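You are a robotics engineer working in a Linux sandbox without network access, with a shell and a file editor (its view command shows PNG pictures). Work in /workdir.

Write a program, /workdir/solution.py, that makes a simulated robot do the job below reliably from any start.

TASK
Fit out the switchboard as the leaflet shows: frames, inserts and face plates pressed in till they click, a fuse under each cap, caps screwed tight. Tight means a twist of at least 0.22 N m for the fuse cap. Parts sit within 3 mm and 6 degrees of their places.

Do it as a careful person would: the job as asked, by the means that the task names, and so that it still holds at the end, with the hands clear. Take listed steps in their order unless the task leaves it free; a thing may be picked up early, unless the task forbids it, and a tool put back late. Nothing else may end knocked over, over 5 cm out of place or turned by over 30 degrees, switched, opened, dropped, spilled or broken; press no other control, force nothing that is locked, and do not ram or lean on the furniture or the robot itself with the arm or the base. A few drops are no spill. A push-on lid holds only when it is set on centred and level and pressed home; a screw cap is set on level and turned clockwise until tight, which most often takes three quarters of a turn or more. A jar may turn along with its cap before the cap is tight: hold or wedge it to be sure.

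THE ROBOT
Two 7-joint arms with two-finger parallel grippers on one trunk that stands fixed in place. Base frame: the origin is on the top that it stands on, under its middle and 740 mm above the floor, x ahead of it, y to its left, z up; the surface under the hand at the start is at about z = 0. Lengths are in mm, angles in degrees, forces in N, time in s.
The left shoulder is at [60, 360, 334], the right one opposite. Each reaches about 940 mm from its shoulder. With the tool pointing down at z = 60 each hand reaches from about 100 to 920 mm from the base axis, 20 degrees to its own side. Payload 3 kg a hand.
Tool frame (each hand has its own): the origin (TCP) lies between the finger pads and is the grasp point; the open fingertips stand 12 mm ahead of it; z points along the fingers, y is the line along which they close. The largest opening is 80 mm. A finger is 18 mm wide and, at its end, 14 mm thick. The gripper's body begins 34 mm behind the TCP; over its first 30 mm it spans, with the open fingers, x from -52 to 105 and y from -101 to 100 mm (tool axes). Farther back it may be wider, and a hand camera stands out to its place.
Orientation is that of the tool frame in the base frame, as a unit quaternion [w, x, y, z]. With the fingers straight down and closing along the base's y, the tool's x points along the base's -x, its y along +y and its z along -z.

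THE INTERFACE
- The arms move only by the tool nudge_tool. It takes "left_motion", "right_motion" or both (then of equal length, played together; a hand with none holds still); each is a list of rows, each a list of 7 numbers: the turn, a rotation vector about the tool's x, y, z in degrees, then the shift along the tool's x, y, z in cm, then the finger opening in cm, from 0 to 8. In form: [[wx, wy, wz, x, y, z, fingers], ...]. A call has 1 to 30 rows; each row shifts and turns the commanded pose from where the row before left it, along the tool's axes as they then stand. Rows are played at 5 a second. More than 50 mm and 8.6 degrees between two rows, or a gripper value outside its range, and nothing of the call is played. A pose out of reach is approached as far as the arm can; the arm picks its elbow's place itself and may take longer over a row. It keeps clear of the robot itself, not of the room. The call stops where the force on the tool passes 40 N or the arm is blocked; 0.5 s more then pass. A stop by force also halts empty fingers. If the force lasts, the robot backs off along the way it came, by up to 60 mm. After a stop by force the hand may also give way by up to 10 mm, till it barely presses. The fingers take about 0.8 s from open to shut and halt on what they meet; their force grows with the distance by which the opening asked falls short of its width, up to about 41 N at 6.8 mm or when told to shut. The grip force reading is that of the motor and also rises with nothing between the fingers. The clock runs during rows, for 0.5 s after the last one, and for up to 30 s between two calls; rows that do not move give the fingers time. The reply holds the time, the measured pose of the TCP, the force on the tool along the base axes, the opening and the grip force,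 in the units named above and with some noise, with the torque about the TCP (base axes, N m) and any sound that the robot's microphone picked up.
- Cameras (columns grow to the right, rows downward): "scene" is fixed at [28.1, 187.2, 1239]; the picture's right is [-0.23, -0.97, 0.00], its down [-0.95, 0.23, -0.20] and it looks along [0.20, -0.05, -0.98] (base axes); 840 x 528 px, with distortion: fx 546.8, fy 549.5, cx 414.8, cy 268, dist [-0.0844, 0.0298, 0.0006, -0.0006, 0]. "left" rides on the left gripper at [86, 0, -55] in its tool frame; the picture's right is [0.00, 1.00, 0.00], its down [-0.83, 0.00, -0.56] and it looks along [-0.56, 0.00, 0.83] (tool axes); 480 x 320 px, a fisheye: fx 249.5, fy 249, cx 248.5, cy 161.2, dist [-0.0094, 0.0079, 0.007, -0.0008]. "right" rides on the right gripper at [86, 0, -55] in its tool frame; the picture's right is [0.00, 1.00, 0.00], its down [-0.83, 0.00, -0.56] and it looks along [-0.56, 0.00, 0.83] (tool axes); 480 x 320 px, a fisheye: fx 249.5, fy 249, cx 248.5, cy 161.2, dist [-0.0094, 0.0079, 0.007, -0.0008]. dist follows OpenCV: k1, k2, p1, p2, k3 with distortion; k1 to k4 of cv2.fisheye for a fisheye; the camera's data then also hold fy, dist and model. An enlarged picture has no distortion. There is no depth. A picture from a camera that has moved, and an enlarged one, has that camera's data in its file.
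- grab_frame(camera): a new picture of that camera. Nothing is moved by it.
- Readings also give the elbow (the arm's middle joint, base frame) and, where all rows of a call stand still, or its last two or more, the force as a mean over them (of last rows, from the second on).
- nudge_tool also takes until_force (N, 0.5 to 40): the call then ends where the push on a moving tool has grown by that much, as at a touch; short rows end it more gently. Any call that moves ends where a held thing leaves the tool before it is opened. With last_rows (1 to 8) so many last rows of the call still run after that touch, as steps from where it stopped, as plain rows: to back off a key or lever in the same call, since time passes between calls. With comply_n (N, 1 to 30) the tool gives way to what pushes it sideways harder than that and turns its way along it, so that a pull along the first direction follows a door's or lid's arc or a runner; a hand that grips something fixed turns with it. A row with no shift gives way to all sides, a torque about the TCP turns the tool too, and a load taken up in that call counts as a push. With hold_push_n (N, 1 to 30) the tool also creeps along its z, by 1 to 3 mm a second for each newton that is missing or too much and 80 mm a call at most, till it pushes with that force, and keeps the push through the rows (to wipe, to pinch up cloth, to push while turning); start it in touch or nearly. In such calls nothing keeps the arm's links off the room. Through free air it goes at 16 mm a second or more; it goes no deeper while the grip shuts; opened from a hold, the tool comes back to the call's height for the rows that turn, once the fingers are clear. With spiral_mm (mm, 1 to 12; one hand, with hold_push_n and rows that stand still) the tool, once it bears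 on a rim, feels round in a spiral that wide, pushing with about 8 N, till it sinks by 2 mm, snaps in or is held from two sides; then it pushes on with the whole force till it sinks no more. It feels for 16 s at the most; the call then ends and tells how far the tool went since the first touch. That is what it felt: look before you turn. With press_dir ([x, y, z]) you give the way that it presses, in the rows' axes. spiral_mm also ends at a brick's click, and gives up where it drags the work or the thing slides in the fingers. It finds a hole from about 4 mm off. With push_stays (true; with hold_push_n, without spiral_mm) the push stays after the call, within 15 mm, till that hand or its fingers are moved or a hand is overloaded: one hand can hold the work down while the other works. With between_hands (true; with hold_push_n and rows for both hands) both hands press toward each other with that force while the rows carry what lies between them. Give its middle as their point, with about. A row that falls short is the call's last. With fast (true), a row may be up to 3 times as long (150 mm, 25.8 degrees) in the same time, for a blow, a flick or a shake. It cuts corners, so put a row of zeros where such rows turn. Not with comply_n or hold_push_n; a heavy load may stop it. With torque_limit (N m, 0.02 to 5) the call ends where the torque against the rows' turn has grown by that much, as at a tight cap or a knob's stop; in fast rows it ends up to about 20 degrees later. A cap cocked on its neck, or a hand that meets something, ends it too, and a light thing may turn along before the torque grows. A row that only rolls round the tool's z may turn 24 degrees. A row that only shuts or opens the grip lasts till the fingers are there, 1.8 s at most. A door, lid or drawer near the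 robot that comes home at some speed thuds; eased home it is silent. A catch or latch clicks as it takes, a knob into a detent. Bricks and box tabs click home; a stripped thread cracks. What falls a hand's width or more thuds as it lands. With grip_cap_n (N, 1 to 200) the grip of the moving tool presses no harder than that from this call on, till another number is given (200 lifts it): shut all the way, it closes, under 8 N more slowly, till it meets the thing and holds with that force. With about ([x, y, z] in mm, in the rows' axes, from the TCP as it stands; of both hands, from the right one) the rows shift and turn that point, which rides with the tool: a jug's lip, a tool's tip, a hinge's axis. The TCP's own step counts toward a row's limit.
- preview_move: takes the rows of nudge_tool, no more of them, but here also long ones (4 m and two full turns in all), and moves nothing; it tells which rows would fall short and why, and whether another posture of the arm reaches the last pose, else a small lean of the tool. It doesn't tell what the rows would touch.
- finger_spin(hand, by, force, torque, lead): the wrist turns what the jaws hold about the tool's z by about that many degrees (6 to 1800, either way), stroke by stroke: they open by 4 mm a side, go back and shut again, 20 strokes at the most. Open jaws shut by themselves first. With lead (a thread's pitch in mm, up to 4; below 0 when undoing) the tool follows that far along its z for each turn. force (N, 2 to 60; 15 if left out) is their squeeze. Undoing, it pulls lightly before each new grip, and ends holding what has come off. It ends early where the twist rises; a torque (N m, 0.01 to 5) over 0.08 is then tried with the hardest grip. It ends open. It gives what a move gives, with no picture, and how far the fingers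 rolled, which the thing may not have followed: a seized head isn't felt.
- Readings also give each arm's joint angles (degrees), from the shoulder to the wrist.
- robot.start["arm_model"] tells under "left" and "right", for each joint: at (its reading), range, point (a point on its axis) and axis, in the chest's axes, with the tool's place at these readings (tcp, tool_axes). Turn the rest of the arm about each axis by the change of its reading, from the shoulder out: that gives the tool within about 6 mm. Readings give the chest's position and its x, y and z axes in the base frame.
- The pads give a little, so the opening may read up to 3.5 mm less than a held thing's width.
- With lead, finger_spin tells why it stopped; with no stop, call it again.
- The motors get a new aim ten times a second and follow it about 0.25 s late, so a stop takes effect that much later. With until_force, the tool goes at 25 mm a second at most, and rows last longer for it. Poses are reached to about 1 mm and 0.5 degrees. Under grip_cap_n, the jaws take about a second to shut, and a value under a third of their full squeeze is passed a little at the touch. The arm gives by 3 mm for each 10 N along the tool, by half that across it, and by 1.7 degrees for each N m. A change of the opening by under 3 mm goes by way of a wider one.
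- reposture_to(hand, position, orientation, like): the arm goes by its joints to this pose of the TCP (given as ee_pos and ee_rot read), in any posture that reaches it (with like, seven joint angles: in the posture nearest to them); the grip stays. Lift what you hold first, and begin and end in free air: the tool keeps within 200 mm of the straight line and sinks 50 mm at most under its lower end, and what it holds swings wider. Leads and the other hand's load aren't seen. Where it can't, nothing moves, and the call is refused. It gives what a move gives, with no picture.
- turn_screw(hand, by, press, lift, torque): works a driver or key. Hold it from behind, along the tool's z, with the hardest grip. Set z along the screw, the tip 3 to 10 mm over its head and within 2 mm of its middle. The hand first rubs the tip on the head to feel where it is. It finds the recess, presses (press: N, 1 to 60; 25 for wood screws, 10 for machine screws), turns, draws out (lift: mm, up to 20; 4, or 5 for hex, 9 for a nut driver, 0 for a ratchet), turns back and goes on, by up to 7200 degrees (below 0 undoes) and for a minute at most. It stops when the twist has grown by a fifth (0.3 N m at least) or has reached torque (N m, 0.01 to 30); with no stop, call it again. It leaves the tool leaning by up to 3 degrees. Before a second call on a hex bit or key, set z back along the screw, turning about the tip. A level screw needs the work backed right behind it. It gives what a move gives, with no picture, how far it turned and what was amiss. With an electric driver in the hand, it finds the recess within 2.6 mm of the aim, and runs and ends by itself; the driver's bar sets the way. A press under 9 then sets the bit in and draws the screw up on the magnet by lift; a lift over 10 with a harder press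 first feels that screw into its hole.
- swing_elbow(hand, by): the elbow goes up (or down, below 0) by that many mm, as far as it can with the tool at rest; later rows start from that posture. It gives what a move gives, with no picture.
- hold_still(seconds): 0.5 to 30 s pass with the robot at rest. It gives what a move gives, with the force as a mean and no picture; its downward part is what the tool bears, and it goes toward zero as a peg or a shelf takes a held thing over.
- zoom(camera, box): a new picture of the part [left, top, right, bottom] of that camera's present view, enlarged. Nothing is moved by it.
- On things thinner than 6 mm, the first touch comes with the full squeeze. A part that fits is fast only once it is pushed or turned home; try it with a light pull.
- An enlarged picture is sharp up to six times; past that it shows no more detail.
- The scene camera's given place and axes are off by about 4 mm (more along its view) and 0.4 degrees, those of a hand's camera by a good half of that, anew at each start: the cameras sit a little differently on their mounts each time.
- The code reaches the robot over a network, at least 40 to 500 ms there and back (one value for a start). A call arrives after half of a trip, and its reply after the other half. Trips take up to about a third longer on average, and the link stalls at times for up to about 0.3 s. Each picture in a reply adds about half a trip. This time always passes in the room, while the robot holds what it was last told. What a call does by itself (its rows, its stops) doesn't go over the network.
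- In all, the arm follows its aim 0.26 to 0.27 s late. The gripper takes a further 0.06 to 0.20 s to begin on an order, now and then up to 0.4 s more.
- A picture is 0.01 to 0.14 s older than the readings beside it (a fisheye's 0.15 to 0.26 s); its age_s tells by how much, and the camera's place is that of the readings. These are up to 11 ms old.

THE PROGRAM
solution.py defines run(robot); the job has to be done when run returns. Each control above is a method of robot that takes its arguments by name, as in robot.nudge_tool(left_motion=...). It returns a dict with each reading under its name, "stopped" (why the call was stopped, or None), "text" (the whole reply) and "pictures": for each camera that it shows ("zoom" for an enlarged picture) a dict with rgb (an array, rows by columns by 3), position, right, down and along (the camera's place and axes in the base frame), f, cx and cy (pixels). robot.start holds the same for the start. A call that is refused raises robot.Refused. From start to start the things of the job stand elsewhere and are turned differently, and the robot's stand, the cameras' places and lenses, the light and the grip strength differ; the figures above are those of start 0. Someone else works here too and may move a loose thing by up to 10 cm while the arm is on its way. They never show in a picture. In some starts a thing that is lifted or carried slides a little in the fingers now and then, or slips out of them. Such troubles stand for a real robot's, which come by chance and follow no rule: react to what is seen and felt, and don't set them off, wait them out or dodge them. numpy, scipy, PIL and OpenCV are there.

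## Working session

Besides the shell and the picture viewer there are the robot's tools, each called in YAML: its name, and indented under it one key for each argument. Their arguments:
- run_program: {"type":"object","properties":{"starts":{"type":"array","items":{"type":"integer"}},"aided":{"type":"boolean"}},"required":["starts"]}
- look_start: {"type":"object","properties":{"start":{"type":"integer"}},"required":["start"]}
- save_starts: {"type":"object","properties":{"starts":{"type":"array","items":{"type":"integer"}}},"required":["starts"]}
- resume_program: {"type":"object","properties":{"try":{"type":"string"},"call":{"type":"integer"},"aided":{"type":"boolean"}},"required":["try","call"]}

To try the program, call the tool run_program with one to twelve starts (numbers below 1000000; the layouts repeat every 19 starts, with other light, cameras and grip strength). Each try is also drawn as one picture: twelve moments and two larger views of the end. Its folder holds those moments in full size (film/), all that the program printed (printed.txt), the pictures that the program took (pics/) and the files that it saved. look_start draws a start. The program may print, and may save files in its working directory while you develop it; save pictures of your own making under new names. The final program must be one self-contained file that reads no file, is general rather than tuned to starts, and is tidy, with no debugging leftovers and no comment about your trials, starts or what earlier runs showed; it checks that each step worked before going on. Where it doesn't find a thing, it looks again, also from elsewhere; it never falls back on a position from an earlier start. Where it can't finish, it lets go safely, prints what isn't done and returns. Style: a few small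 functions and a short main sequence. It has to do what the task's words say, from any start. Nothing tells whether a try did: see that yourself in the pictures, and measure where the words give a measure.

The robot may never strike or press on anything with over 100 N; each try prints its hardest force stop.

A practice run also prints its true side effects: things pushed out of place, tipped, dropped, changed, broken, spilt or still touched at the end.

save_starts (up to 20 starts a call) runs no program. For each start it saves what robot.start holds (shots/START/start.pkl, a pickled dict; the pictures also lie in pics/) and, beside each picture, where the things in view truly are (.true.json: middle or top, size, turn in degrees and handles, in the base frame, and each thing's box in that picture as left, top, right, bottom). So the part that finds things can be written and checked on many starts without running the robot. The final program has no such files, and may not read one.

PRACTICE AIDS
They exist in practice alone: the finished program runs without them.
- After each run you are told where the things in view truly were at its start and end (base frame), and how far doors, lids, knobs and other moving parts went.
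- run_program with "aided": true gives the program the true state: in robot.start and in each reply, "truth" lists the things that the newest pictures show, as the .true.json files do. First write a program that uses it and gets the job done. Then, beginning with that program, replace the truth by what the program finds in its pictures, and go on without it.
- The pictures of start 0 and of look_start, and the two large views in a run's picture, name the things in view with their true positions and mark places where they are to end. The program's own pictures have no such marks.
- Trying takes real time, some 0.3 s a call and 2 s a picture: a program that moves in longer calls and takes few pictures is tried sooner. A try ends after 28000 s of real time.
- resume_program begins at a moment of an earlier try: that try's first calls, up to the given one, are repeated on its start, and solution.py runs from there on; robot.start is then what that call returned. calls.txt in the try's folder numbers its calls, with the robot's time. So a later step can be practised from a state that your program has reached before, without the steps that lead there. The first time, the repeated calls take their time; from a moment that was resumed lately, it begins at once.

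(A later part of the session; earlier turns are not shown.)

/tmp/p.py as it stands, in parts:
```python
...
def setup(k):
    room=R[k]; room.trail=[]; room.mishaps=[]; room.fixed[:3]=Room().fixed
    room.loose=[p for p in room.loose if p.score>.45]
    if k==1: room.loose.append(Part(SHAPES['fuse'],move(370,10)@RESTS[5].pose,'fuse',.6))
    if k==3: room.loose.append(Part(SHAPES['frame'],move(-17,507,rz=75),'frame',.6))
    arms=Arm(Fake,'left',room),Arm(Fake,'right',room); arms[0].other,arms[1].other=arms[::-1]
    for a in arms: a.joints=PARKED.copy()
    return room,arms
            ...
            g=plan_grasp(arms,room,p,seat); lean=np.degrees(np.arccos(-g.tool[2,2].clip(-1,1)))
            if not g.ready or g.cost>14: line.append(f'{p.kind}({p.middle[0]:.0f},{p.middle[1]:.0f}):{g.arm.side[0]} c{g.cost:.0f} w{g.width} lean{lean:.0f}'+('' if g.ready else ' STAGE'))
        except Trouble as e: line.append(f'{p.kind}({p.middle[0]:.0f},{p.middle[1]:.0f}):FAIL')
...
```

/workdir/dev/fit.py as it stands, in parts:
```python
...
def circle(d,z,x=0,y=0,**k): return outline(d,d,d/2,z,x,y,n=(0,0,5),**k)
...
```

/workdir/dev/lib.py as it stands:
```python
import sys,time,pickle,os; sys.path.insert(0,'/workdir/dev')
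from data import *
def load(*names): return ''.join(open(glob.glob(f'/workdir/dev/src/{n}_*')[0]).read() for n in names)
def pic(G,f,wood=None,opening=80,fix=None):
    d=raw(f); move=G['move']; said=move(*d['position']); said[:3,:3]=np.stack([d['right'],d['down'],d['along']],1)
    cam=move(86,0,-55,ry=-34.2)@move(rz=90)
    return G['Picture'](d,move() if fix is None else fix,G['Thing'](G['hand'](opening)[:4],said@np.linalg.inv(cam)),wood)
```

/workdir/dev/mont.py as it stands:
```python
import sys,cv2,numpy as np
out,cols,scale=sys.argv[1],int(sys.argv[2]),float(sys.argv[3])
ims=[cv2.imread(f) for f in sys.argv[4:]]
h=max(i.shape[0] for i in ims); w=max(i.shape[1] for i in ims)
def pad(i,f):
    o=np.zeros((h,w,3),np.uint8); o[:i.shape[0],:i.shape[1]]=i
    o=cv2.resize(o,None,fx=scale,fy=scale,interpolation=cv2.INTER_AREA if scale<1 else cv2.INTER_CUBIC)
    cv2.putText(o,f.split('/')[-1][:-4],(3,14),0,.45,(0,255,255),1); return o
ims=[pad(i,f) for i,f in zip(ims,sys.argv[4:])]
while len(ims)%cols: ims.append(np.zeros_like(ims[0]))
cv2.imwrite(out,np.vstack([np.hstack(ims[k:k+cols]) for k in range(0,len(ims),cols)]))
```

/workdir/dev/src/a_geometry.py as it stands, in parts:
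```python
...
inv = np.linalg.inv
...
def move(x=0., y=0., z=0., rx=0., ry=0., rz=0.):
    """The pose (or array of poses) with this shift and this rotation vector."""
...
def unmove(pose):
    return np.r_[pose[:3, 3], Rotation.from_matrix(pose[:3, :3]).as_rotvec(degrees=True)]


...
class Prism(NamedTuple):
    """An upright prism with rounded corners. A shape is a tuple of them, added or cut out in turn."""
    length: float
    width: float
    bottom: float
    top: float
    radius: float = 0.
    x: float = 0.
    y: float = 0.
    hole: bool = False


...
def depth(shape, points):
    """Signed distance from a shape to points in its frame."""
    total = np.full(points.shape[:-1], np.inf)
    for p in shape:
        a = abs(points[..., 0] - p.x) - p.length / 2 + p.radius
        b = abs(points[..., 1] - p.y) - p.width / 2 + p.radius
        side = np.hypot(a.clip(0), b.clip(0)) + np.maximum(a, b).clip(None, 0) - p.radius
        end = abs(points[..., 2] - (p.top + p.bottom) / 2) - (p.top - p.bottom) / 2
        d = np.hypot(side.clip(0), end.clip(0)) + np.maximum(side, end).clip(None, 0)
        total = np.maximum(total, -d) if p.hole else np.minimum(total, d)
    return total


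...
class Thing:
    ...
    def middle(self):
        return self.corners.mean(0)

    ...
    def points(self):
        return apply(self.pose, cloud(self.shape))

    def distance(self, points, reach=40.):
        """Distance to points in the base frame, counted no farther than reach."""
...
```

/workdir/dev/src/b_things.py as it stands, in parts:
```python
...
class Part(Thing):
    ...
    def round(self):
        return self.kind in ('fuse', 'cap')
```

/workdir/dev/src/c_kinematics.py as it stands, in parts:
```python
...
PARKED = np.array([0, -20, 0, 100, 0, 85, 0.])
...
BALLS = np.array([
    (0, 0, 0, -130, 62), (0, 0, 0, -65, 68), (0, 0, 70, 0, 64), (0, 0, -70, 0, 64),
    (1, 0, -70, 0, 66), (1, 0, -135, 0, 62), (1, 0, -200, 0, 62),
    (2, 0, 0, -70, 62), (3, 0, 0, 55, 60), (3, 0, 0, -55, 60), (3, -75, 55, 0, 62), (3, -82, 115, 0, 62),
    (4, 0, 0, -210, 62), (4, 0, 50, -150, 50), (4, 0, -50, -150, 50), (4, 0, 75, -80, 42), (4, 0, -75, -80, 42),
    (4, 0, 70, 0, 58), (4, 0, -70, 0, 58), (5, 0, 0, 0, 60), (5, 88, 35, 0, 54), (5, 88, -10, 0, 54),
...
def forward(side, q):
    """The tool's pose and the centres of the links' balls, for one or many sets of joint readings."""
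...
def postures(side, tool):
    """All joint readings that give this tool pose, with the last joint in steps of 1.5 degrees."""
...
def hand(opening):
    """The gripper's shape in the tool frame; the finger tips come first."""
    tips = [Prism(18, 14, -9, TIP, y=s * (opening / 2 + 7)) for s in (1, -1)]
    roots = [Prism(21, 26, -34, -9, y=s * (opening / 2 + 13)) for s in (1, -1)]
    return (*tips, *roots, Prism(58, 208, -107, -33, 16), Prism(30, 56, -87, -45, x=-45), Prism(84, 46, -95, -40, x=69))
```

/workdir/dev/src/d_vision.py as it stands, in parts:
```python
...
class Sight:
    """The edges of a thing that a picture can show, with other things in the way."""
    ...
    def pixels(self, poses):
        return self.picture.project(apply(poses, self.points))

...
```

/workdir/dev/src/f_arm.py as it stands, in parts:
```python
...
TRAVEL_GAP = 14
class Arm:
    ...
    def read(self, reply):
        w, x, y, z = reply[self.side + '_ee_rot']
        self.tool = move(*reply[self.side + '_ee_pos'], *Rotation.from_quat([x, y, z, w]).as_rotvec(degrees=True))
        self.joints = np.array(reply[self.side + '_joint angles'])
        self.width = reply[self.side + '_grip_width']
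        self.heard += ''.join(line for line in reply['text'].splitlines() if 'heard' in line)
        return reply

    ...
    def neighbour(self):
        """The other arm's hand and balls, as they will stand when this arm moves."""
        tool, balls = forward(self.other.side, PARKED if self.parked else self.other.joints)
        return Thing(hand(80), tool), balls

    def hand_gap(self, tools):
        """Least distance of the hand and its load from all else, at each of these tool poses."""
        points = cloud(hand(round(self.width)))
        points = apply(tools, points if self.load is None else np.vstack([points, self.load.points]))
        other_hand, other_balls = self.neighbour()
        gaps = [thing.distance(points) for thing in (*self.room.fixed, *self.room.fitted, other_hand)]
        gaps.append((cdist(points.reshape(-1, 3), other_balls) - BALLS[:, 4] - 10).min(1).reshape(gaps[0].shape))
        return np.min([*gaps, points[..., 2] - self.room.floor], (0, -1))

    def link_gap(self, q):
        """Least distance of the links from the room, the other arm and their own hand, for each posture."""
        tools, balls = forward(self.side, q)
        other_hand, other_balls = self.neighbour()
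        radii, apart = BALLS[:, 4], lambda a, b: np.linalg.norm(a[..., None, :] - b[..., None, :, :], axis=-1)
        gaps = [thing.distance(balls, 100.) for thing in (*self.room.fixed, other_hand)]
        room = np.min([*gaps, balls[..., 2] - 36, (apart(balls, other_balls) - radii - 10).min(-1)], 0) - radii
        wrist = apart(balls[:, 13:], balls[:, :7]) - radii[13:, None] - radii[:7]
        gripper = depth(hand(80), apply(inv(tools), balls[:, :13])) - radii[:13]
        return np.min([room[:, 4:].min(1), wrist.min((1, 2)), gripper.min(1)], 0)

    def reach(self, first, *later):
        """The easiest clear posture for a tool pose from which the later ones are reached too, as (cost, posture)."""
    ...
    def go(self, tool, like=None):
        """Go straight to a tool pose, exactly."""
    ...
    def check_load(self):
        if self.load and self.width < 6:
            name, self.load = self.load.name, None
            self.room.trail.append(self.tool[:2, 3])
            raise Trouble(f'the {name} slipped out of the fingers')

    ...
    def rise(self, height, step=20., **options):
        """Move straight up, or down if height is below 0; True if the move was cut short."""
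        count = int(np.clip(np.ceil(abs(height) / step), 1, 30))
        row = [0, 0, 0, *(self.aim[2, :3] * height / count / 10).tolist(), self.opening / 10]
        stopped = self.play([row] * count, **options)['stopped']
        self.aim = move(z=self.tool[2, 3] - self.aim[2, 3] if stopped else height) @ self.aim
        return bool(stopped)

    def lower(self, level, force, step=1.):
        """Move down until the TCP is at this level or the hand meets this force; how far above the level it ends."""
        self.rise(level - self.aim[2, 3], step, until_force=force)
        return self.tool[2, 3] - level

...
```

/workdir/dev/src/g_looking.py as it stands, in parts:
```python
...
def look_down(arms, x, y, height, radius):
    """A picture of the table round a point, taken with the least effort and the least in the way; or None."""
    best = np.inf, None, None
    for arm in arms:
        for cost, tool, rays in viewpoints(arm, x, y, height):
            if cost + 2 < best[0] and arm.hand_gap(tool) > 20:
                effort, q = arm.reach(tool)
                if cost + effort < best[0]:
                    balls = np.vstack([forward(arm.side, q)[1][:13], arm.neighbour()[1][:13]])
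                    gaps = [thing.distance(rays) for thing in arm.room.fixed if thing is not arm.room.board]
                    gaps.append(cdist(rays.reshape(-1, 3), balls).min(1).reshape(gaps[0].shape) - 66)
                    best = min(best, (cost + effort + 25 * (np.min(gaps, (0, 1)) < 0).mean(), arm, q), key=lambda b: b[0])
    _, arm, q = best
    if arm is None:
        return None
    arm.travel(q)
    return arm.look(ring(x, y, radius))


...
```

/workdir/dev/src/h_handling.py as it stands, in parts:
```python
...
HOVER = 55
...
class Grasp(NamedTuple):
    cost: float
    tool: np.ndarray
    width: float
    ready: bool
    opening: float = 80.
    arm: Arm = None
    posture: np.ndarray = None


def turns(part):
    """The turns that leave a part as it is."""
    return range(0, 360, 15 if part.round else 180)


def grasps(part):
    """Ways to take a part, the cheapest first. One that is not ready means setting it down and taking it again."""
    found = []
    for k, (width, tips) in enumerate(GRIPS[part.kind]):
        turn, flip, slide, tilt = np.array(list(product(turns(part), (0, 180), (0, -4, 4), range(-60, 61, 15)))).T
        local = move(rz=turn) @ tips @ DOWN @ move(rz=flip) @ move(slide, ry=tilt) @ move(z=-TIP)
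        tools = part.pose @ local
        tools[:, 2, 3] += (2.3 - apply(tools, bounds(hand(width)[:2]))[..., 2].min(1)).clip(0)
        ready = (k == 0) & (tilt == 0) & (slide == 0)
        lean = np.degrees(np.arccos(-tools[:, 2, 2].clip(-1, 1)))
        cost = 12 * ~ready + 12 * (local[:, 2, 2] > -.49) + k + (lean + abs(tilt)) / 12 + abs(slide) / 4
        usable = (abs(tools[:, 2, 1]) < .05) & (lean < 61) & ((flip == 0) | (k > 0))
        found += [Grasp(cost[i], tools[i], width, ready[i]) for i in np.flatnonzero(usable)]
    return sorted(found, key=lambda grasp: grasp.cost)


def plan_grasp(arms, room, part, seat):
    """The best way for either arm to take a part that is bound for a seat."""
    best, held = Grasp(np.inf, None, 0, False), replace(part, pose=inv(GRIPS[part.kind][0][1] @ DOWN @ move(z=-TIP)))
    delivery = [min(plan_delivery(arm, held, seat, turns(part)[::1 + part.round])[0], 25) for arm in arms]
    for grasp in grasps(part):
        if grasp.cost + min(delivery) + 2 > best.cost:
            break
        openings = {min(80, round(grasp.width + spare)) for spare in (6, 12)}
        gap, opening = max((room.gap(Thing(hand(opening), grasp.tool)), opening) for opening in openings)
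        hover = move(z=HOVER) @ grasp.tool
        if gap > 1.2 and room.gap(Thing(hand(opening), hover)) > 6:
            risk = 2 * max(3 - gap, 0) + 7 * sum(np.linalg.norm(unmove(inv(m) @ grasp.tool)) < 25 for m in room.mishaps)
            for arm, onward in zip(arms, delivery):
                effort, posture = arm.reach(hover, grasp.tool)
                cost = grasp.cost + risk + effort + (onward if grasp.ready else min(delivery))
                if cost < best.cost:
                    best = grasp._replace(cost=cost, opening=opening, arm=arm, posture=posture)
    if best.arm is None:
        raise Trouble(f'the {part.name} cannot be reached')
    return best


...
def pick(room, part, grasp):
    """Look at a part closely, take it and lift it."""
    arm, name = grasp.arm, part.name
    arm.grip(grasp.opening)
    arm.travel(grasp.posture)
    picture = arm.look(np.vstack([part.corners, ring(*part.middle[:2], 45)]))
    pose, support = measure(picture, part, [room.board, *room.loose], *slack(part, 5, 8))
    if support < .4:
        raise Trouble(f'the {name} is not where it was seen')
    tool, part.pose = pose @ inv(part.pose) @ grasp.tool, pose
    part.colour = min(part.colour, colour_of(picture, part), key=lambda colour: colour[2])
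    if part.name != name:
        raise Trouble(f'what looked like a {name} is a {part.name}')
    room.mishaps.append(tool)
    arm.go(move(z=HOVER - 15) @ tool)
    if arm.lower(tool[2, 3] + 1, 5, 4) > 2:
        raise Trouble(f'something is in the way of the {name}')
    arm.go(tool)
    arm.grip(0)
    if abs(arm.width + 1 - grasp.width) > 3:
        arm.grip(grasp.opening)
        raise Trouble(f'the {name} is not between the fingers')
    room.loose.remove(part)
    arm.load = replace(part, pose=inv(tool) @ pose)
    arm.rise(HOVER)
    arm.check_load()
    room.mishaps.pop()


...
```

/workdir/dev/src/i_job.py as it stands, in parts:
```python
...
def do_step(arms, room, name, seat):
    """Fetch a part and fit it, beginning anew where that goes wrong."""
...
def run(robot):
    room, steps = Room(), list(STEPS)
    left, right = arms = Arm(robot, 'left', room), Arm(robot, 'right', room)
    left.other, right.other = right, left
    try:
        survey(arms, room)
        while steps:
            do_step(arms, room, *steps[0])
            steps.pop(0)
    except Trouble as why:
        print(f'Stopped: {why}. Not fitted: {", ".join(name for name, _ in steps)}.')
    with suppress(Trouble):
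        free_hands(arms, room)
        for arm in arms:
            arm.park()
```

```bash
cd /workdir; python - <<'E'
p='dev/src/a_geometry.py'; s=open(p).read()
s=s.replace("        end = abs(points[..., 2] - (p.top + p.bottom) / 2) - (p.top - p.bottom) / 2\n","        end = np.maximum(p.bottom - points[..., 2], -np.inf if p.hole else points[..., 2] - p.top)\n")
s=s.replace('''added or cut out in turn."""''','''added or cut out from above in turn."""''')
open(p,'w').write(s)
p='dev/src/f_arm.py'; s=open(p).read()
s=s.replace("for thing in (*self.room.fixed, *self.room.fitted, other_hand)]","for thing in (*self.room, other_hand)]")
s=s.replace("points[..., 2] - self.room.floor], (0, -1))","10 + (points[..., 2] - self.room.floor) / 3], (0, -1))")
open(p,'w').write(s)
p='dev/src/g_looking.py'; s=open(p).read()
s=s.replace("arm.hand_gap(tool) > 20","arm.hand_gap(tool) > TRAVEL_GAP + 3")
open(p,'w').write(s)
p='dev/src/h_handling.py'; s=open(p).read()
s=s.replace("""    opening: float = 80.
""","""    opening: float = 80.
    hover: float = HOVER
""")
s=s.replace("""        turn, flip, slide, tilt = np.array(list(product(turns(part), (0, 180), (0, -4, 4), range(-60, 61, 15)))).T
""","""        slides = (0, -4, 4, -18, 18, -32, 32)[:7 if k == 0 and width > 50 else 3]
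        turn, flip, slide, tilt = np.array(list(product(turns(part), (0, 180), slides, range(-60, 61, 15)))).T
""")
s=s.replace("+ abs(slide) / 4","+ np.sqrt(abs(slide)) / 2")
a=s.index("        hover = move(z=HOVER) @ grasp.tool"); b=s.index("    if best.arm is None")
s=s[:a]+'''        if gap < 1.2:
            continue
        risk = 2 * max(3 - gap, 0) + 7 * sum(np.linalg.norm(unmove(inv(m) @ grasp.tool)) < 25 for m in room.mishaps)
        for hover, (arm, onward) in product((HOVER, HOVER / 2), zip(arms, delivery)):
            cost, above = grasp.cost + risk + 3 * (hover < HOVER) + (onward if grasp.ready else min(delivery)), move(z=hover) @ grasp.tool
            if cost + 2 < best.cost and room.gap(Thing(hand(opening), above)) > 4:
                effort, posture = arm.reach(above, grasp.tool)
                if cost + effort < best.cost:
                    best = grasp._replace(cost=cost + effort, opening=opening, hover=hover, arm=arm, posture=posture)
'''+s[b:]
s=s.replace("""    arm.go(move(z=HOVER - 15) @ tool)
    if arm.lower(tool[2, 3] + 1, 5, 4) > 2:""","""    arm.go(move(z=min(grasp.hover, 40)) @ tool)
    if arm.lower(tool[2, 3] + 1, 5, 4) > 2:""")
s=s.replace("""    arm.rise(HOVER)
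    arm.check_load()""","""    arm.rise(grasp.hover)
    arm.check_load()""")
open(p,'w').write(s)
E
sed -i 's/    if k==3: room.loose/    if k==2: room.loose=[p for p in room.loose if abs(p.middle[1]-465)>20 or p.kind!="frame"]+[Part(SHAPES["frame"],move(152,462,rz=-75),"frame",.6)]\n    if k==3: room.loose/' /tmp/p.py
sed -i 's/if not g.ready or g.cost>14/if lean>40 or g.cost>29 or g.hover<50 or (g.width<25 and p.kind in("frame","plate"))/; s/lean{lean:.0f}/lean{lean:.0f} h{g.hover:.0f}/' /tmp/p.py
(dev/py /tmp/p.py 0 1 2 3 4 5 6 7 8 9 > /tmp/p1.out 2>&1 & dev/py /tmp/p.py 10 11 12 13 14 15 16 17 18 > /tmp/p2.out 2>&1; wait); cat /tmp/p1.out /tmp/p2.out
```

```text
0 25 frame(248,413):r c26 w19 lean30 h55 STAGE
1 17 frame(287,724):l c21 w19 lean0 h55 STAGE; frame(620,530):l c20 w19 lean0 h55 STAGE; plate(511,176):l c20 w23.4 lean0 h55 STAGE; plate(384,485):l c21 w23.4 lean0 h55 STAGE; fuse(370,10):l c32 w36 lean0 h55 STAGE
2 11 frame(152,462):l c30 w19 lean45 h55 STAGE; plate(484,156):l c22 w23.4 lean15 h55 STAGE
3 25 frame(242,668):l c22 w19 lean0 h55 STAGE; frame(-17,507):l c30 w56 lean45 h55 STAGE; insert(104,35):r c31 w45 lean45 h28 STAGE; insert(172,230):FAIL; plate(286,845):l c21 w23.4 lean0 h55 STAGE
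4 17 insert(153,-481):r c29 w45 lean60 h55 STAGE; cap(333,-492):r c13 w34 lean0 h28
5 23 frame(109,548):l c28 w19 lean30 h55 STAGE; plate(494,232):l c22 w23.4 lean15 h55 STAGE
6 15 frame(348,446):l c21 w19 lean0 h55 STAGE
7 17 frame(116,52):r c25 w19 lean15 h55 STAGE; insert(118,-476):r c29 w45 lean60 h55 STAGE; plate(498,58):l c20 w23.4 lean0 h55 STAGE; cap(295,-518):r c15 w34 lean0 h28
8 26 frame(74,544):l c28 w56 lean45 h55 STAGE; frame(317,597):l c21 w19 lean0 h55 STAGE; frame(285,472):l c26 w19 lean30 h55 STAGE; insert(256,-84):r c11 w45 lean0 h28; plate(472,654):l c20 w23.4 lean0 h55 STAGE
9 24 frame(105,217):r c25 w19 lean15 h55 STAGE; frame(164,4):r c21 w19 lean0 h55 STAGE; plate(499,-40):r c20 w23.4 lean0 h55 STAGE
10 16 frame(223,483):l c28 w19 lean45 h55 STAGE
11 19 frame(116,493):l c30 w56 lean45 h55 STAGE; frame(235,704):l c21 w19 lean0 h55 STAGE
12 42 frame(96,626):l c26 w19 lean15 h55 STAGE; frame(83,223):r c27 w19 lean30 h55 STAGE; frame(206,446):l c28 w19 lean45 h55 STAGE; insert(108,42):r c28 w23.3 lean45 h55 STAGE; insert(233,-112):r c13 w45 lean0 h28; insert(80,-29):l c28 w45 lean45 h55 STAGE; plate(559,473):l c20 w23.4 lean0 h55 STAGE; plate(413,372):l c21 w14 lean0 h55 STAGE; cap(32,-230):r c31 w34 lean45 h55 STAGE
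13 36 frame(356,432):l c13 w56 lean0 h28; insert(306,-519):r c17 w45 lean0 h28; insert(216,-459):r c27 w45 lean45 h55 STAGE; cap(136,-534):r c26 w34 lean45 h55 STAGE; cap(338,-426):r c15 w34 lean0 h28
14 18 frame(119,515):l c28 w56 lean45 h55 STAGE; frame(119,680):l c23 w19 lean0 h55 STAGE; insert(327,-218):r c13 w45 lean0 h28; plate(518,424):l c20 w23.4 lean0 h55 STAGE
15 15 frame(159,475):l c29 w56 lean45 h55 STAGE; frame(163,224):r c23 w19 lean15 h55 STAGE; plate(487,349):l c20 w23.4 lean0 h55 STAGE
16 30 insert(151,-650):r c15 w45 lean0 h28; insert(200,-424):r c31 w45 lean60 h55 STAGE
17 37 insert(180,-447):r c32 w45 lean60 h55 STAGE; plate(487,-99):l c20 w23.4 lean0 h55 STAGE; cap(263,-354):l c13 w34 lean0 h28
18 24 frame(353,481):l c21 w19 lean0 h55 STAGE; frame(178,253):r c23 w19 lean0 h55 STAGE; insert(82,55):r c31 w45 lean30 h55 STAGE; insert(70,-111):l c29 w45 lean45 h55 STAGE; insert(84,-38):l c27 w45 lean45 h55 STAGE; insert(307,-182):r c13 w45 lean0 h28; plate(481,586):l c20 w23.4 lean0 h55 STAGE
```

```bash
cd /workdir; sed -i 's/> -.49) + k + /> -.49) + 3 * k + /' dev/src/h_handling.py; cat > /tmp/q.py <<'E'
from lib import *
__name__='x'; exec(open('/tmp/p.py').read())
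room,arms=setup(3); p=min(room.loose,key=lambda p:np.hypot(*(p.middle[:2]-[172,230])))
a=arms[1]
for g in grasps(p)[:60]:
    gap=room.gap(Thing(hand(round(g.width+6)),g.tool))
    if gap<1.2: continue
    out=[]
    for h in (0,28,55):
        q=postures('right',move(z=h)@g.tool); gp=a.link_gap(q); b=q[gp.argmax()]
        balls=forward('right',b)[1]; ob=a.neighbour()[1]
        d=cdist(balls,ob)-BALLS[:,4,None]-BALLS[:,4]-10; i,j=np.unravel_index(d.argmin(),d.shape)
        out.append((int(gp.max()),int((gp>4).sum()),int(i),int(j),int(d.min()),[int((t.distance(balls,100.)-BALLS[:,4])[4:].min()) for t in room.fixed[:3]]))
    print(g.width,g.tool[:3,2].round(2),g.tool[:3,0].round(2),out)
print(forward('left',PARKED))
E
dev/py /tmp/q.py | sed 's/np.float64//g'
```

```text
23.3 [ 0.  0. -1.] [ 0.68 -0.73  0.  ] [(14, 53, 20, 2, 14, [34, 34, 34]), (4, 53, 20, 2, 4, [34, 34, 34]), (0, 0, 20, 2, 0, [34, 34, 34])]
23.3 [-0. -0. -1.] [ 0.68 -0.73  0.  ] [(14, 53, 20, 2, 14, [34, 34, 34]), (4, 53, 20, 2, 4, [34, 34, 34]), (0, 0, 20, 2, 0, [34, 34, 34])]
23.3 [ 0.  0. -1.] [ 0.68 -0.73  0.  ] [(11, 54, 20, 2, 11, [34, 34, 34]), (0, 0, 20, 2, 0, [34, 34, 34]), (-4, 0, 20, 2, -4, [34, 34, 34])]
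23.3 [ 0.  0. -1.] [ 0.68 -0.73  0.  ] [(17, 53, 20, 2, 17, [34, 34, 34]), (7, 54, 20, 2, 7, [34, 34, 34]), (3, 0, 20, 2, 3, [34, 34, 34])]
23.3 [-0. -0. -1.] [ 0.68 -0.73  0.  ] [(11, 54, 20, 2, 11, [34, 34, 34]), (0, 0, 20, 2, 0, [34, 34, 34]), (-4, 0, 20, 2, -4, [34, 34, 34])]
23.3 [-0. -0. -1.] [ 0.68 -0.73  0.  ] [(17, 53, 20, 2, 17, [34, 34, 34]), (7, 54, 20, 2, 7, [34, 34, 34]), (3, 0, 20, 2, 3, [34, 34, 34])]
23.3 [ 0.18 -0.19 -0.97] [ 0.66 -0.7   0.26] [(-27, 0, 20, 2, -27, [34, 34, 6]), (-46, 0, 20, 2, -46, [34, 34, 17]), (-57, 0, 20, 2, -57, [34, 34, 21])]
23.3 [ 0.18 -0.19 -0.97] [ 0.66 -0.7   0.26] [(-27, 0, 20, 2, -27, [34, 34, 6]), (-46, 0, 20, 2, -46, [34, 34, 17]), (-57, 0, 20, 2, -57, [34, 34, 21])]
23.3 [ 0.18 -0.19 -0.97] [ 0.66 -0.7   0.26] [(-30, 0, 20, 2, -30, [34, 34, 3]), (-48, 0, 20, 2, -48, [34, 34, 13]), (-60, 0, 20, 2, -60, [-38, 34, 18])]
23.3 [ 0.18 -0.19 -0.97] [ 0.66 -0.7   0.26] [(-25, 0, 20, 2, -25, [34, 34, 10]), (-43, 0, 20, 2, -43, [34, 34, 21]), (-54, 0, 20, 2, -54, [34, 34, 25])]
23.3 [ 0.18 -0.19 -0.97] [ 0.66 -0.7   0.26] [(-30, 0, 20, 2, -30, [34, 34, 3]), (-48, 0, 20, 2, -48, [34, 34, 13]), (-60, 0, 20, 2, -60, [34, 34, 18])]
(array([[ -0.97,  -0.  ,   0.26, 531.86],
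       [  0.  ,   1.  ,   0.  , 360.  ],
       [ -0.26,   0.  ,  -0.97, 629.92],
       [  0.  ,   0.  ,   0.  ,   1.  ]]), array([[ 60.  , 360.  , 204.  ],
       [ 60.  , 360.  , 269.  ],
       [ 60.  , 290.  , 334.  ],
       [ 60.  , 430.  , 334.  ],
       [ 36.06, 360.  , 399.78],
       [ 13.83, 360.  , 460.86],
       [ -8.4 , 360.  , 521.94],
       [-24.14, 360.  , 565.16],
       [ 29.45, 415.  , 659.16],
       [ 29.45, 305.  , 659.16],
       [ 70.59, 360.  , 742.57],
       [128.46, 360.  , 759.88],
       [186.48, 360.  , 770.62],
       [245.57, 310.  , 781.04],
       [245.57, 410.  , 781.04],
       [314.5 , 285.  , 793.2 ],
       [314.5 , 435.  , 793.2 ],
       [393.29, 290.  , 807.09],
       [393.29, 430.  , 807.09],
       [393.29, 360.  , 807.09],
       [469.23, 360.  , 863.67],
       [480.88, 360.  , 820.2 ],
       [496.41, 360.  , 762.25],
       [497.7 , 420.  , 757.42],
       [497.7 , 300.  , 757.42]]))
```

```bash
cd /workdir; sed -i 's/(apart(balls, other_balls) - radii - 10)/(apart(balls, other_balls) - radii - 3)/; s/- BALLS\[:, 4\] - 10)/- BALLS[:, 4] - 3)/' dev/src/f_arm.py; rm dev/src/x_collect.py 2>/dev/null
cat > dev/tail.py <<'E'


# ================================================================ DEV TAIL
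import time as _time, pickle as _pickle, traceback as _tb
np.set_printoptions(precision=2, suppress=True, linewidth=200)
_S = dict(t=0, n=0, k=0, arms=None, room=None, log=[])
def _log(*a):
    _S['log'].append(f"[{_S['n']:3d} {_S['t']:6.1f}] " + ' '.join(str(x) for x in a))
    open('log.txt', 'w').write('\n'.join(_S['log']) + '\n')
class _Robot:
    def __init__(s, r): s.r = r; s.start = r.start; s.Refused = r.Refused
    def __getattr__(s, name):
        def call(**k):
            try: r = getattr(s.r, name)(**k)
            except s.r.Refused as e:
                _S['n'] += 1; _log('REFUSED', name, e); raise
            _S['n'] += 1; _S['t'] = r.get('time_s', _S['t'])
            side = k.get('hand') or ('left' if 'left_motion' in k else 'right')
            extra = [l for l in r['text'].split('\n') if l and not l.startswith(('left_', 'right_', 'left joint', 'right joint', 'chest', 'time_s', 'head', 'stops so', 'stopped'))]
            if name != 'zoom' and (r['stopped'] or extra or k.get('until_force')):
                _log('   ', name, side, {a: b for a, b in k.items() if a in ('until_force', 'spiral_mm', 'by')}, np.array(r[side + '_ee_pos']), 'F', r[side + '_contact_force'], 'w', r[side + '_grip_width'], (r['stopped'] or '')[:70], [e[:150] for e in extra])
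            return r
        return call
def _overlay(tag, picture, pairs):
    im = cv2.resize(picture.rgb, None, fx=2, fy=2).clip(0, 255).astype('u1')[..., ::-1].copy()
    for sight, pose, col in pairs:
        for u in sight.pixels(pose): cv2.circle(im, tuple(((u + .5) * 2 * 16 - 8).round().astype(int).tolist()), 20, col, -1, cv2.LINE_AA, 4)
    _S['k'] += 1; cv2.imwrite(f"o{_S['n']:03d}_{_S['k']}_{tag}.jpg", im)
def _wrap(name):
    def deco(f):
        inner = globals()[name]; globals()[name] = lambda *a, **k: f(inner, *a, **k)
    return deco
@_wrap('measure')
def _(f, picture, thing, others, pivot, span):
    pose, sup = f(picture, thing, others, pivot, span)
    _log('  measure', getattr(thing, 'name', 'board'), unmove(inv(pivot) @ pose @ inv(thing.pose) @ pivot), 'sup %.2f' % sup)
    s = Sight(picture, Thing(thing.shape, pose), others)
    if len(s.points): _overlay(getattr(thing, 'kind', 'board'), picture, [(s, pose, (0, 255, 255))])
    return pose, sup
@_wrap('aim_at')
def _(f, arm, room, seat):
    seen = f(arm, room, seat); _log('  seat', unmove(inv(seat) @ seen), 'level %.1f' % (seen @ inv(arm.load.pose))[2, 3]); return seen
@_wrap('settle')
def _(f, sights, poses, pivot, spread):
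    m = f(sights, poses, pivot, spread)
    if spread[2] == .7: _overlay('seat', sights[0].picture, [(s, m @ p, (255, 0, 255)) for s, p in zip(sights, poses)])
    return m
@_wrap('calibrate')
def _(f, arm, board):
    f(arm, board); _log('calibrated', arm.side, unmove(arm.camera_fix), unmove(board.pose))
@_wrap('survey')
def _(f, arms, room):
    _S['arms'], _S['room'] = arms, room
    f(arms, room); _log('survey', [(p.name, p.middle[:2].round().tolist(), round(float(p.score), 2)) for p in room.loose])
@_wrap('look_down')
def _(f, arms, x, y, h, r):
    p = f(arms, x, y, h, r); _log('  look', round(x), round(y), None if p is None else p.pose[:3, 3].round()); return p
@_wrap('find')
def _(f, arms, room, name, cost):
    p = f(arms, room, name, cost); _log('found', p.name, unmove(p.pose).round(1), 'score %.2f' % p.score, np.array(p.colour)); return p
@_wrap('plan_grasp')
def _(f, *a):
    g = f(*a); _log('  grasp', g.arm.side, 'cost %.0f' % g.cost, 'w', g.width, g.opening, 'ready' if g.ready else 'STAGE', 'z', g.tool[:3, 2], 'hover', g.hover, g.posture.round()); return g
@_wrap('set_down')
def _(f, arm, room):
    f(arm, room); _log('  set down', unmove(room.loose[-1].pose).round(1))
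@_wrap('do_step')
def _(f, arms, room, name, seat):
    _log('STEP', name, unmove(seat)[:3].round(1))
    _pickle.dump((_S['n'], room, [(a.camera_fix, a.wood, a.opening) for a in arms]), open(f'state{len(room.fitted):02d}.pkl', 'wb')) if False else None
    f(arms, room, name, seat)
_print = print
def print(*a): _log('PRINT', *a); _print(f"[{_S['n']} {_S['t']:.0f}]", *a)
@_wrap('run')
def _(f, robot):
    t = _time.time()
    try: f(_Robot(robot))
    except Exception: _log(_tb.format_exc()); raise
    _print('fitted', len(_S['room'].fitted), 'calls', _S['n'], 'sim', _S['t'], 'real', round(_time.time() - t), 'cpu', round(_time.process_time()))
E
cat > dev/build <<'E'
#!/bin/bash
cd /workdir; cat dev/src/[a-i]_*.py > solution.py; [ "$1" = final ] || cat dev/tail.py >> solution.py; python -m pyflakes solution.py 2>/dev/null; python -c "import solution" && wc -l solution.py
E
chmod +x dev/build
python - <<'E'
p='/workdir/dev/src/i_job.py'; s=open(p).read()
s=s.replace("            do_step(arms, room, *steps[0])\n","            name, seat = steps[0]\n            do_step(arms, room, name, room.board.pose @ seat)\n")
open(p,'w').write(s)
E
dev/build; grep -h -i "heard" -r runs/01[0-3]*/printed.txt | head -3
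```

```text
1233 solution.py
   ! stopped in row 18 (left hand): the force on the tool changed by as much as was asked; the  ['heard: snap']
```

run_program:
  starts: [40]

```text
start 40: the program ran to its end; ended at 490 s after 226 calls; force stops 0; side effects: none; picture: runs/017_start40/film.png
truly, at the start (base frame, mm): cartridge fuse middle [399.0, -197.0, 18.0], turned -97.0 degrees; cartridge fuse middle [292.0, -184.0, 18.0], turned 59.0 degrees; socket insert middle [341.0, -291.0, 13.0], turned 100.0 degrees; socket insert middle [188.0, -189.0, 13.0], turned 86.0 degrees; socket insert middle [445.0, -290.0, 13.0], turned 45.0 degrees; face plate middle [481.0, 151.0, 5.0], turned 10.0 degrees; grey mounting frame middle [437.0, 334.0, 7.0], turned -92.0 degrees; switch insert middle [423.0, -431.0, 13.0], turned 175.0 degrees; pilot lamp middle [210.0, 46.0, 13.0], turned 33.0 degrees; switch insert middle [481.0, -384.0, 13.0], turned -172.0 degrees; face plate middle [486.0, 463.0, 5.0], turned -118.0 degrees; green mounting frame middle [131.0, 70.0, 7.0], turned -173.0 degrees; blank insert middle [501.0, 15.0, 13.0], turned -135.0 degrees; bell push middle [212.0, -21.0, 13.0], turned 107.0 degrees; blank insert middle [124.0, -167.0, 13.0], turned 98.0 degrees; face plate middle [410.0, 606.0, 5.0], turned -81.0 degrees
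truly, at the end (base frame, mm): cartridge fuse middle [399.0, -197.0, 18.0], turned -97.0 degrees; cartridge fuse middle [292.0, -184.0, 18.0], turned 59.0 degrees; black mounting frame middle [281.0, 414.0, 7.0], turned 45.0 degrees; socket insert middle [341.0, -291.0, 13.0], turned 100.0 degrees; socket insert middle [188.0, -189.0, 13.0], turned 86.0 degrees; socket insert middle [445.0, -290.0, 13.0], turned 45.0 degrees; face plate middle [481.0, 151.0, 5.0], turned 10.0 degrees; grey mounting frame middle [437.0, 334.0, 7.0], turned -92.0 degrees; switch insert middle [423.0, -431.0, 13.0], turned 175.0 degrees; pilot lamp middle [210.0, 46.0, 13.0], turned 33.0 degrees; switch insert middle [481.0, -384.0, 13.0], turned -172.0 degrees; face plate middle [486.0, 463.0, 5.0], turned -118.0 degrees; green mounting frame middle [131.0, 70.0, 7.0], turned -173.0 degrees; blank insert middle [501.0, 15.0, 13.0], turned -135.0 degrees; bell push middle [212.0, -21.0, 13.0], turned 107.0 degrees; blank insert middle [124.0, -167.0, 13.0], turned 98.0 degrees
[224 486] Stopped: the black frame could not be fitted. Not fitted: black frame, grey frame, green frame, socket, socket, socket, switch, pilot lamp, switch, blank, bell push, blank, plate, plate, plate, fuse, fuse, cap, cap.
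fitted 0 calls 226 sim 490.1 real 401 cpu 152
```

```bash
cd /workdir; ls runs/017_start40 | head -20; find runs/017_start40 -name log.txt | xargs cut -c1-260 | head -110
```

```text
calls.txt
film
film.png
log.txt
o026_1_board.jpg
o030_2_board.jpg
o032_3_board.jpg
o038_4_board.jpg
o040_5_board.jpg
o042_6_board.jpg
o046_7_board.jpg
o048_8_board.jpg
o050_9_board.jpg
o053_10_board.jpg
o059_11_board.jpg
o067_12_frame.jpg
o074_13_frame.jpg
o086_14_frame.jpg
o093_15_frame.jpg
o107_16_frame.jpg
[  8   11.2]   look 130 600 [128. 599. 490.]
[ 10   14.1]   look 500 600 [499. 599. 490.]
[ 13   19.2]   look 500 265 [500. 265. 489.]
[ 17   26.1]   look 130 265 [129. 265. 489.]
[ 20   32.5]   look 130 -405 [ 248. -405.  476.]
[ 22   35.5]   look 500 -405 [ 500. -406.  490.]
[ 24   38.0]   look 500 -70 [499. -70. 490.]
[ 26   40.8]   look 130 -70 [129. -70. 490.]
[ 26   40.8]   measure board [-5.07 -8.85  0.   -0.    0.    0.05] sup 0.79
[ 30   55.7]   measure board [ 1.77  0.78  2.2  -0.05 -0.9  -0.11] sup 0.73
[ 32   65.4]   measure board [ 4.14  4.47  1.99  0.43 -0.21  0.19] sup 0.73
[ 38   84.3]   measure board [ 2.92  7.08  1.7   0.21 -0.04  0.22] sup 0.69
[ 40   95.7]   measure board [-0.68  6.34  1.85 -0.06  0.24 -0.02] sup 0.74
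[ 42  102.5]   measure board [-2.03  3.45  1.96 -0.32 -0.21 -0.04] sup 0.76
[ 42  102.5] calibrated right [-1.94 -2.51  1.3  -0.36 -0.35  0.13] [340.22 142.37   0.    -0.     0.    -0.2 ]
[ 46  115.9]   measure board [-0.21 -1.94  2.32 -0.01 -0.45  0.59] sup 0.75
[ 48  123.7]   measure board [ 0.45  0.54  2.31  0.1  -0.09  0.34] sup 0.72
[ 50  136.1]   measure board [-1.01  1.96  2.4   0.06  0.37  0.37] sup 0.72
[ 53  149.6]   measure board [-2.21  0.13  2.03  0.04 -0.33  0.62] sup 0.75
[ 59  164.1]   measure board [-2.47 -0.81  1.91  0.06 -0.15  0.58] sup 0.76
[ 59  164.1] calibrated left [-0.86 -1.18  1.91 -0.09 -0.26  0.3 ] [339.17 142.22   0.    -0.     0.    -0.08]
[ 59  164.1] survey [('black frame', [149.0, 464.0], 0.58), ('plate', [412.0, 605.0], 0.77), ('plate', [486.0, 463.0], 0.84), ('grey frame', [437.0, 334.0], 0.63), ('switch', [423.0, -431.0], 0.74), ('switch', [481.0, -385.0], 0.72), ('cap', [569.0, -356.0], 0
[ 59  164.1] STEP black frame [339.3 228.2  44. ]
[ 64  194.8]   look 149 464 [149. 463. 347.]
[ 64  194.8] found black frame [149.  463.    0.    0.    0.  109.1] score 0.56 [-0.34 -0.11 -0.52  0.64]
[ 64  194.8]   grasp left cost 30 w 19 25 STAGE z [-0.67 -0.23 -0.71] hover 55 [-46.   2.   1. 169. -23.  53.  -5.]
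[ 67  203.3]   measure black frame [ 1.52  0.11 -0.    0.    0.    0.38] sup 0.75
[ 69  207.8]     nudge_tool left {'until_force': 5} [143.8 508.1  17.5] F [0.2, 0.0, -0.2] w 24.6  []
[ 74  213.0]   measure black frame [ 0.26  0.42 -0.17 -0.07 -0.72 -0.13] sup 0.80
[ 76  217.5]     nudge_tool left {'until_force': 4} [289.5 459.3  21.9] F [0.0, 0.3, -0.6] w 18.3  []
[ 77  219.2]     nudge_tool left {'until_force': 3} [289.7 459.2  17.9] F [1.1, 0.2, 0.7] w 18.3 stopped in row 6 (left hand): the force on the tool changed by as much []
[ 79  221.5]   set down [281.1 415.2   0.7  -0.1  -0.4  90.1]
[ 81  223.7]   look 281 415 [280. 415. 347.]
[ 81  223.7] found black frame [281.  415.2   0.    0.    0.   90. ] score 0.48 [-0.33 -0.08 -0.54  0.38]
[ 81  223.7]   grasp right cost 23 w 56 68 STAGE z [-0.    0.26 -0.97] hover 55 [ 59.  62.  22.  68. -21.  39.  -8.]
[ 86  236.4]   measure black frame [ 0.53 -0.36  0.    0.    0.   -0.17] sup 0.74
[ 88  240.9]     nudge_tool right {'until_force': 5} [281.4 411.3  21.1] F [0.1, -0.1, 0.2] w 68.0  []
[ 93  247.0]   measure black frame [-0.7   0.21  0.79 -0.1  -0.03 -0.14] sup 0.74
[ 95  251.2]     nudge_tool right {'until_force': 4} [283.2 412.3  25.2] F [-0.9, 0.3, 0.0] w 55.4  []
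[ 96  253.2]     nudge_tool right {'until_force': 3} [283.7 412.7  21.3] F [-0.3, -1.0, 1.0] w 55.4 stopped in row 7 (right hand): the force on the tool changed by as muc []
[ 98  256.0]   set down [280.6 415.5   0.2   0.3  -0.1 134.9]
[102  263.7]   look 281 415 [279. 416. 347.]
[102  263.7] found black frame [282.6 419.5   0.    0.    0.  135.5] score 0.44 [-0.33 -0.08 -0.54  0.38]
[102  263.7]   grasp right cost 23 w 56 68 STAGE z [-0.18  0.18 -0.97] hover 55 [ 65.  67.  12.  53.   3.  54. -68.]
[107  276.4]   measure black frame [-1.42 -4.13  0.    0.    0.   -0.57] sup 0.76
[109  280.9]     nudge_tool right {'until_force': 5} [283.1 413.7  21.4] F [0.3, 0.2, -0.1] w 68.1  []
[114  285.8]   measure black frame [ 0.04 -0.12  0.68  0.01 -0.36  0.16] sup 0.69
[116  290.4]     nudge_tool right {'until_force': 4} [282.2 412.7  26.3] F [1.1, 1.2, 0.2] w 55.1  []
[117  292.7]     nudge_tool right {'until_force': 3} [282.4 413.   21.1] F [1.1, 0.3, 0.7] w 55.1 stopped in row 8 (right hand): the force on the tool changed by as muc []
[119  295.1]   set down [280.2 415.4  -0.2  -0.1  -0.2 134.9]
[123  302.0]   look 280 415 [279. 416. 347.]
[123  302.0] found black frame [283.2 417.4   0.    0.    0.  134.5] score 0.44 [-0.34 -0.13 -0.54  1.41]
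[123  302.0]   grasp right cost 23 w 56 68 STAGE z [-0.18  0.18 -0.97] hover 55 [ 64.  66.  14.  55.   2.  53. -66.]
[128  315.2]   measure black frame [-2.89 -2.6  -0.   -0.   -0.    0.41] sup 0.76
[130  319.8]     nudge_tool right {'until_force': 5} [282.3 413.   21.6] F [-0.1, 0.6, -0.4] w 68.5  []
[135  324.6]   measure black frame [-0.8   0.22  0.49 -0.07  0.03  0.28] sup 0.74
[137  328.8]     nudge_tool right {'until_force': 4} [283.1 412.1  25.1] F [0.0, -0.1, -0.1] w 55.2  []
[138  331.1]     nudge_tool right {'until_force': 3} [283.6 412.5  20.6] F [0.9, 1.0, 1.1] w 55.2 stopped in row 8 (right hand): the force on the tool changed by as muc []
[140  333.5]   set down [280.5 415.3  -0.2   0.1  -0.  135.1]
[144  340.5]   look 281 415 [279. 415. 347.]
[144  340.5] found black frame [283.5 418.2   0.    0.    0.  135.5] score 0.45 [-0.35 -0.13 -0.55  1.37]
[144  340.5]   grasp right cost 23 w 56 68 STAGE z [-0.18  0.18 -0.97] hover 55 [ 65.  67.  12.  53.   3.  54. -68.]
[149  352.4]   measure black frame [-2.43 -4.62 -0.   -0.   -0.   -0.55] sup 0.71
[151  356.7]     nudge_tool right {'until_force': 5} [283.8 411.8  21.2] F [-0.7, -0.6, -0.1] w 68.1  []
[156  361.7]   measure black frame [-1.45 -0.24  0.72 -0.02 -0.23  0.1 ] sup 0.74
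[158  365.6]     nudge_tool right {'until_force': 4} [282.9 411.2  25.3] F [-0.4, 0.0, -0.3] w 55.3  []
[159  367.9]     nudge_tool right {'until_force': 3} [283.4 411.9  20.4] F [-0.9, -0.1, 0.4] w 55.3 stopped in row 8 (right hand): the force on the tool changed by as muc []
[161  370.1]   set down [280.2 415.5  -0.5   0.1  -0.2 134.8]
[165  377.7]   look 280 415 [279. 416. 347.]
[165  377.7] found black frame [282.2 418.5   0.    0.    0.  135.5] score 0.45 [-0.35 -0.12 -0.59  1.44]
[165  377.7]   grasp right cost 23 w 56 68 STAGE z [-0.18  0.18 -0.97] hover 55 [ 65.  67.  12.  54.   3.  54. -68.]
[170  391.4]   measure black frame [-1.48 -3.83 -0.   -0.   -0.   -0.49] sup 0.75
[172  395.7]     nudge_tool right {'until_force': 5} [282.7 412.3  21.5] F [0.4, 0.0, -0.2] w 68.5  []
[177  400.4]   measure black frame [-1.   -0.21  0.49 -0.08 -0.35 -0.03] sup 0.69
[179  404.2]     nudge_tool right {'until_force': 4} [283.  411.5  25.3] F [-0.2, -0.1, -0.4] w 55.2  []
[180  406.6]     nudge_tool right {'until_force': 3} [283.4 412.1  20.4] F [0.7, -0.9, 1.2] w 55.2 stopped in row 9 (right hand): the force on the tool changed by as muc []
[182  409.0]   set down [280.5 415.3  -0.4   0.2   0.1 135. ]
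[186  416.7]   look 281 415 [278. 414. 347.]
[186  416.7] found black frame [280.5 415.2   0.    0.    0.  135.4] score 0.42 [-0.35 -0.12 -0.64  1.37]
[186  416.7]   grasp right cost 23 w 56 68 STAGE z [-0.18  0.18 -0.97] hover 55 [ 65.  65.  12.  56.   3.  53. -68.]
[191  430.1]   measure black frame [-0.86  0.88  0.    0.    0.   -0.38] sup 0.72
[193  435.0]     nudge_tool right {'until_force': 5} [281.6 414.   22. ] F [-0.1, 0.4, -0.3] w 68.1  []
[198  439.7]   measure black frame [ 1.69  0.12  0.1   0.17 -0.1   0.13] sup 0.74
[200  443.6]     nudge_tool right {'until_force': 4} [281.  413.6  25.3] F [0.0, 0.5, 0.0] w 55.0  []
[201  446.1]     nudge_tool right {'until_force': 3} [281.1 414.2  20.6] F [-0.5, -0.4, 0.0] w 55.0 stopped in row 9 (right hand): the force on the tool changed by as muc []
[203  448.3]   set down [279.9 415.3  -0.5   0.3  -0.2 134.9]
[207  455.3]   look 280 415 [278. 415. 347.]
[207  455.3] found black frame [282.9 418.3   0.    0.    0.  134.5] score 0.44 [-0.35 -0.12 -0.64  1.37]
[207  455.3]   grasp right cost 23 w 56 68 STAGE z [-0.18  0.18 -0.97] hover 55 [ 64.  67.  13.  54.   2.  53. -66.]
[212  468.2]   measure black frame [-1.86 -3.47 -0.   -0.   -0.    0.43] sup 0.75
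[214  472.2]     nudge_tool right {'until_force': 5} [283.3 412.4  21.2] F [-0.4, -0.9, -0.2] w 68.3  []
[219  477.4]   measure black frame [-1.34 -0.23  0.41  0.06 -0.57  0.18] sup 0.69
[221  481.3]     nudge_tool right {'until_force': 4} [283.6 411.8  25.5] F [-0.9, 0.0, 0.1] w 55.3  []
[222  483.7]     nudge_tool right {'until_force': 3} [283.4 411.6  20.4] F [-0.8, -0.5, 0.6] w 55.3 stopped in row 9 (right hand): the force on the tool changed by as muc []
[224  486.0]   set down [280.4 415.   -0.3  -0.2  -0.2 134.9]
[224  486.0] PRINT Stopped: the black frame could not be fitted. Not fitted: black frame, grey frame, green frame, socket, socket, socket, switch, pilot lamp, switch, blank, bell push, blank, plate, plate, plate, fuse, fuse, cap, cap.
```

```bash
cd /workdir/runs/017_start40; ls pics | head -30; python /workdir/dev/mont.py /tmp/m.png 3 0.65 o030_2_board.jpg o067_12_frame.jpg o074_13_frame.jpg o086_14_frame.jpg o093_15_frame.jpg $(ls pics/*zoom.png | sed -n 26p)
```

```text
000_left.json
000_left.png
000_right.json
000_right.png
000_scene.json
000_scene.png
006_zoom.json
006_zoom.png
007_zoom.json
007_zoom.png
010_zoom.json
010_zoom.png
012_zoom.json
012_zoom.png
016_zoom.json
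016_zoom.png
021_zoom.json
021_zoom.png
025_zoom.json
025_zoom.png
028_zoom.json
028_zoom.png
030_zoom.json
030_zoom.png
033_zoom.json
033_zoom.png
038_zoom.json
038_zoom.png
041_zoom.json
041_zoom.png
```

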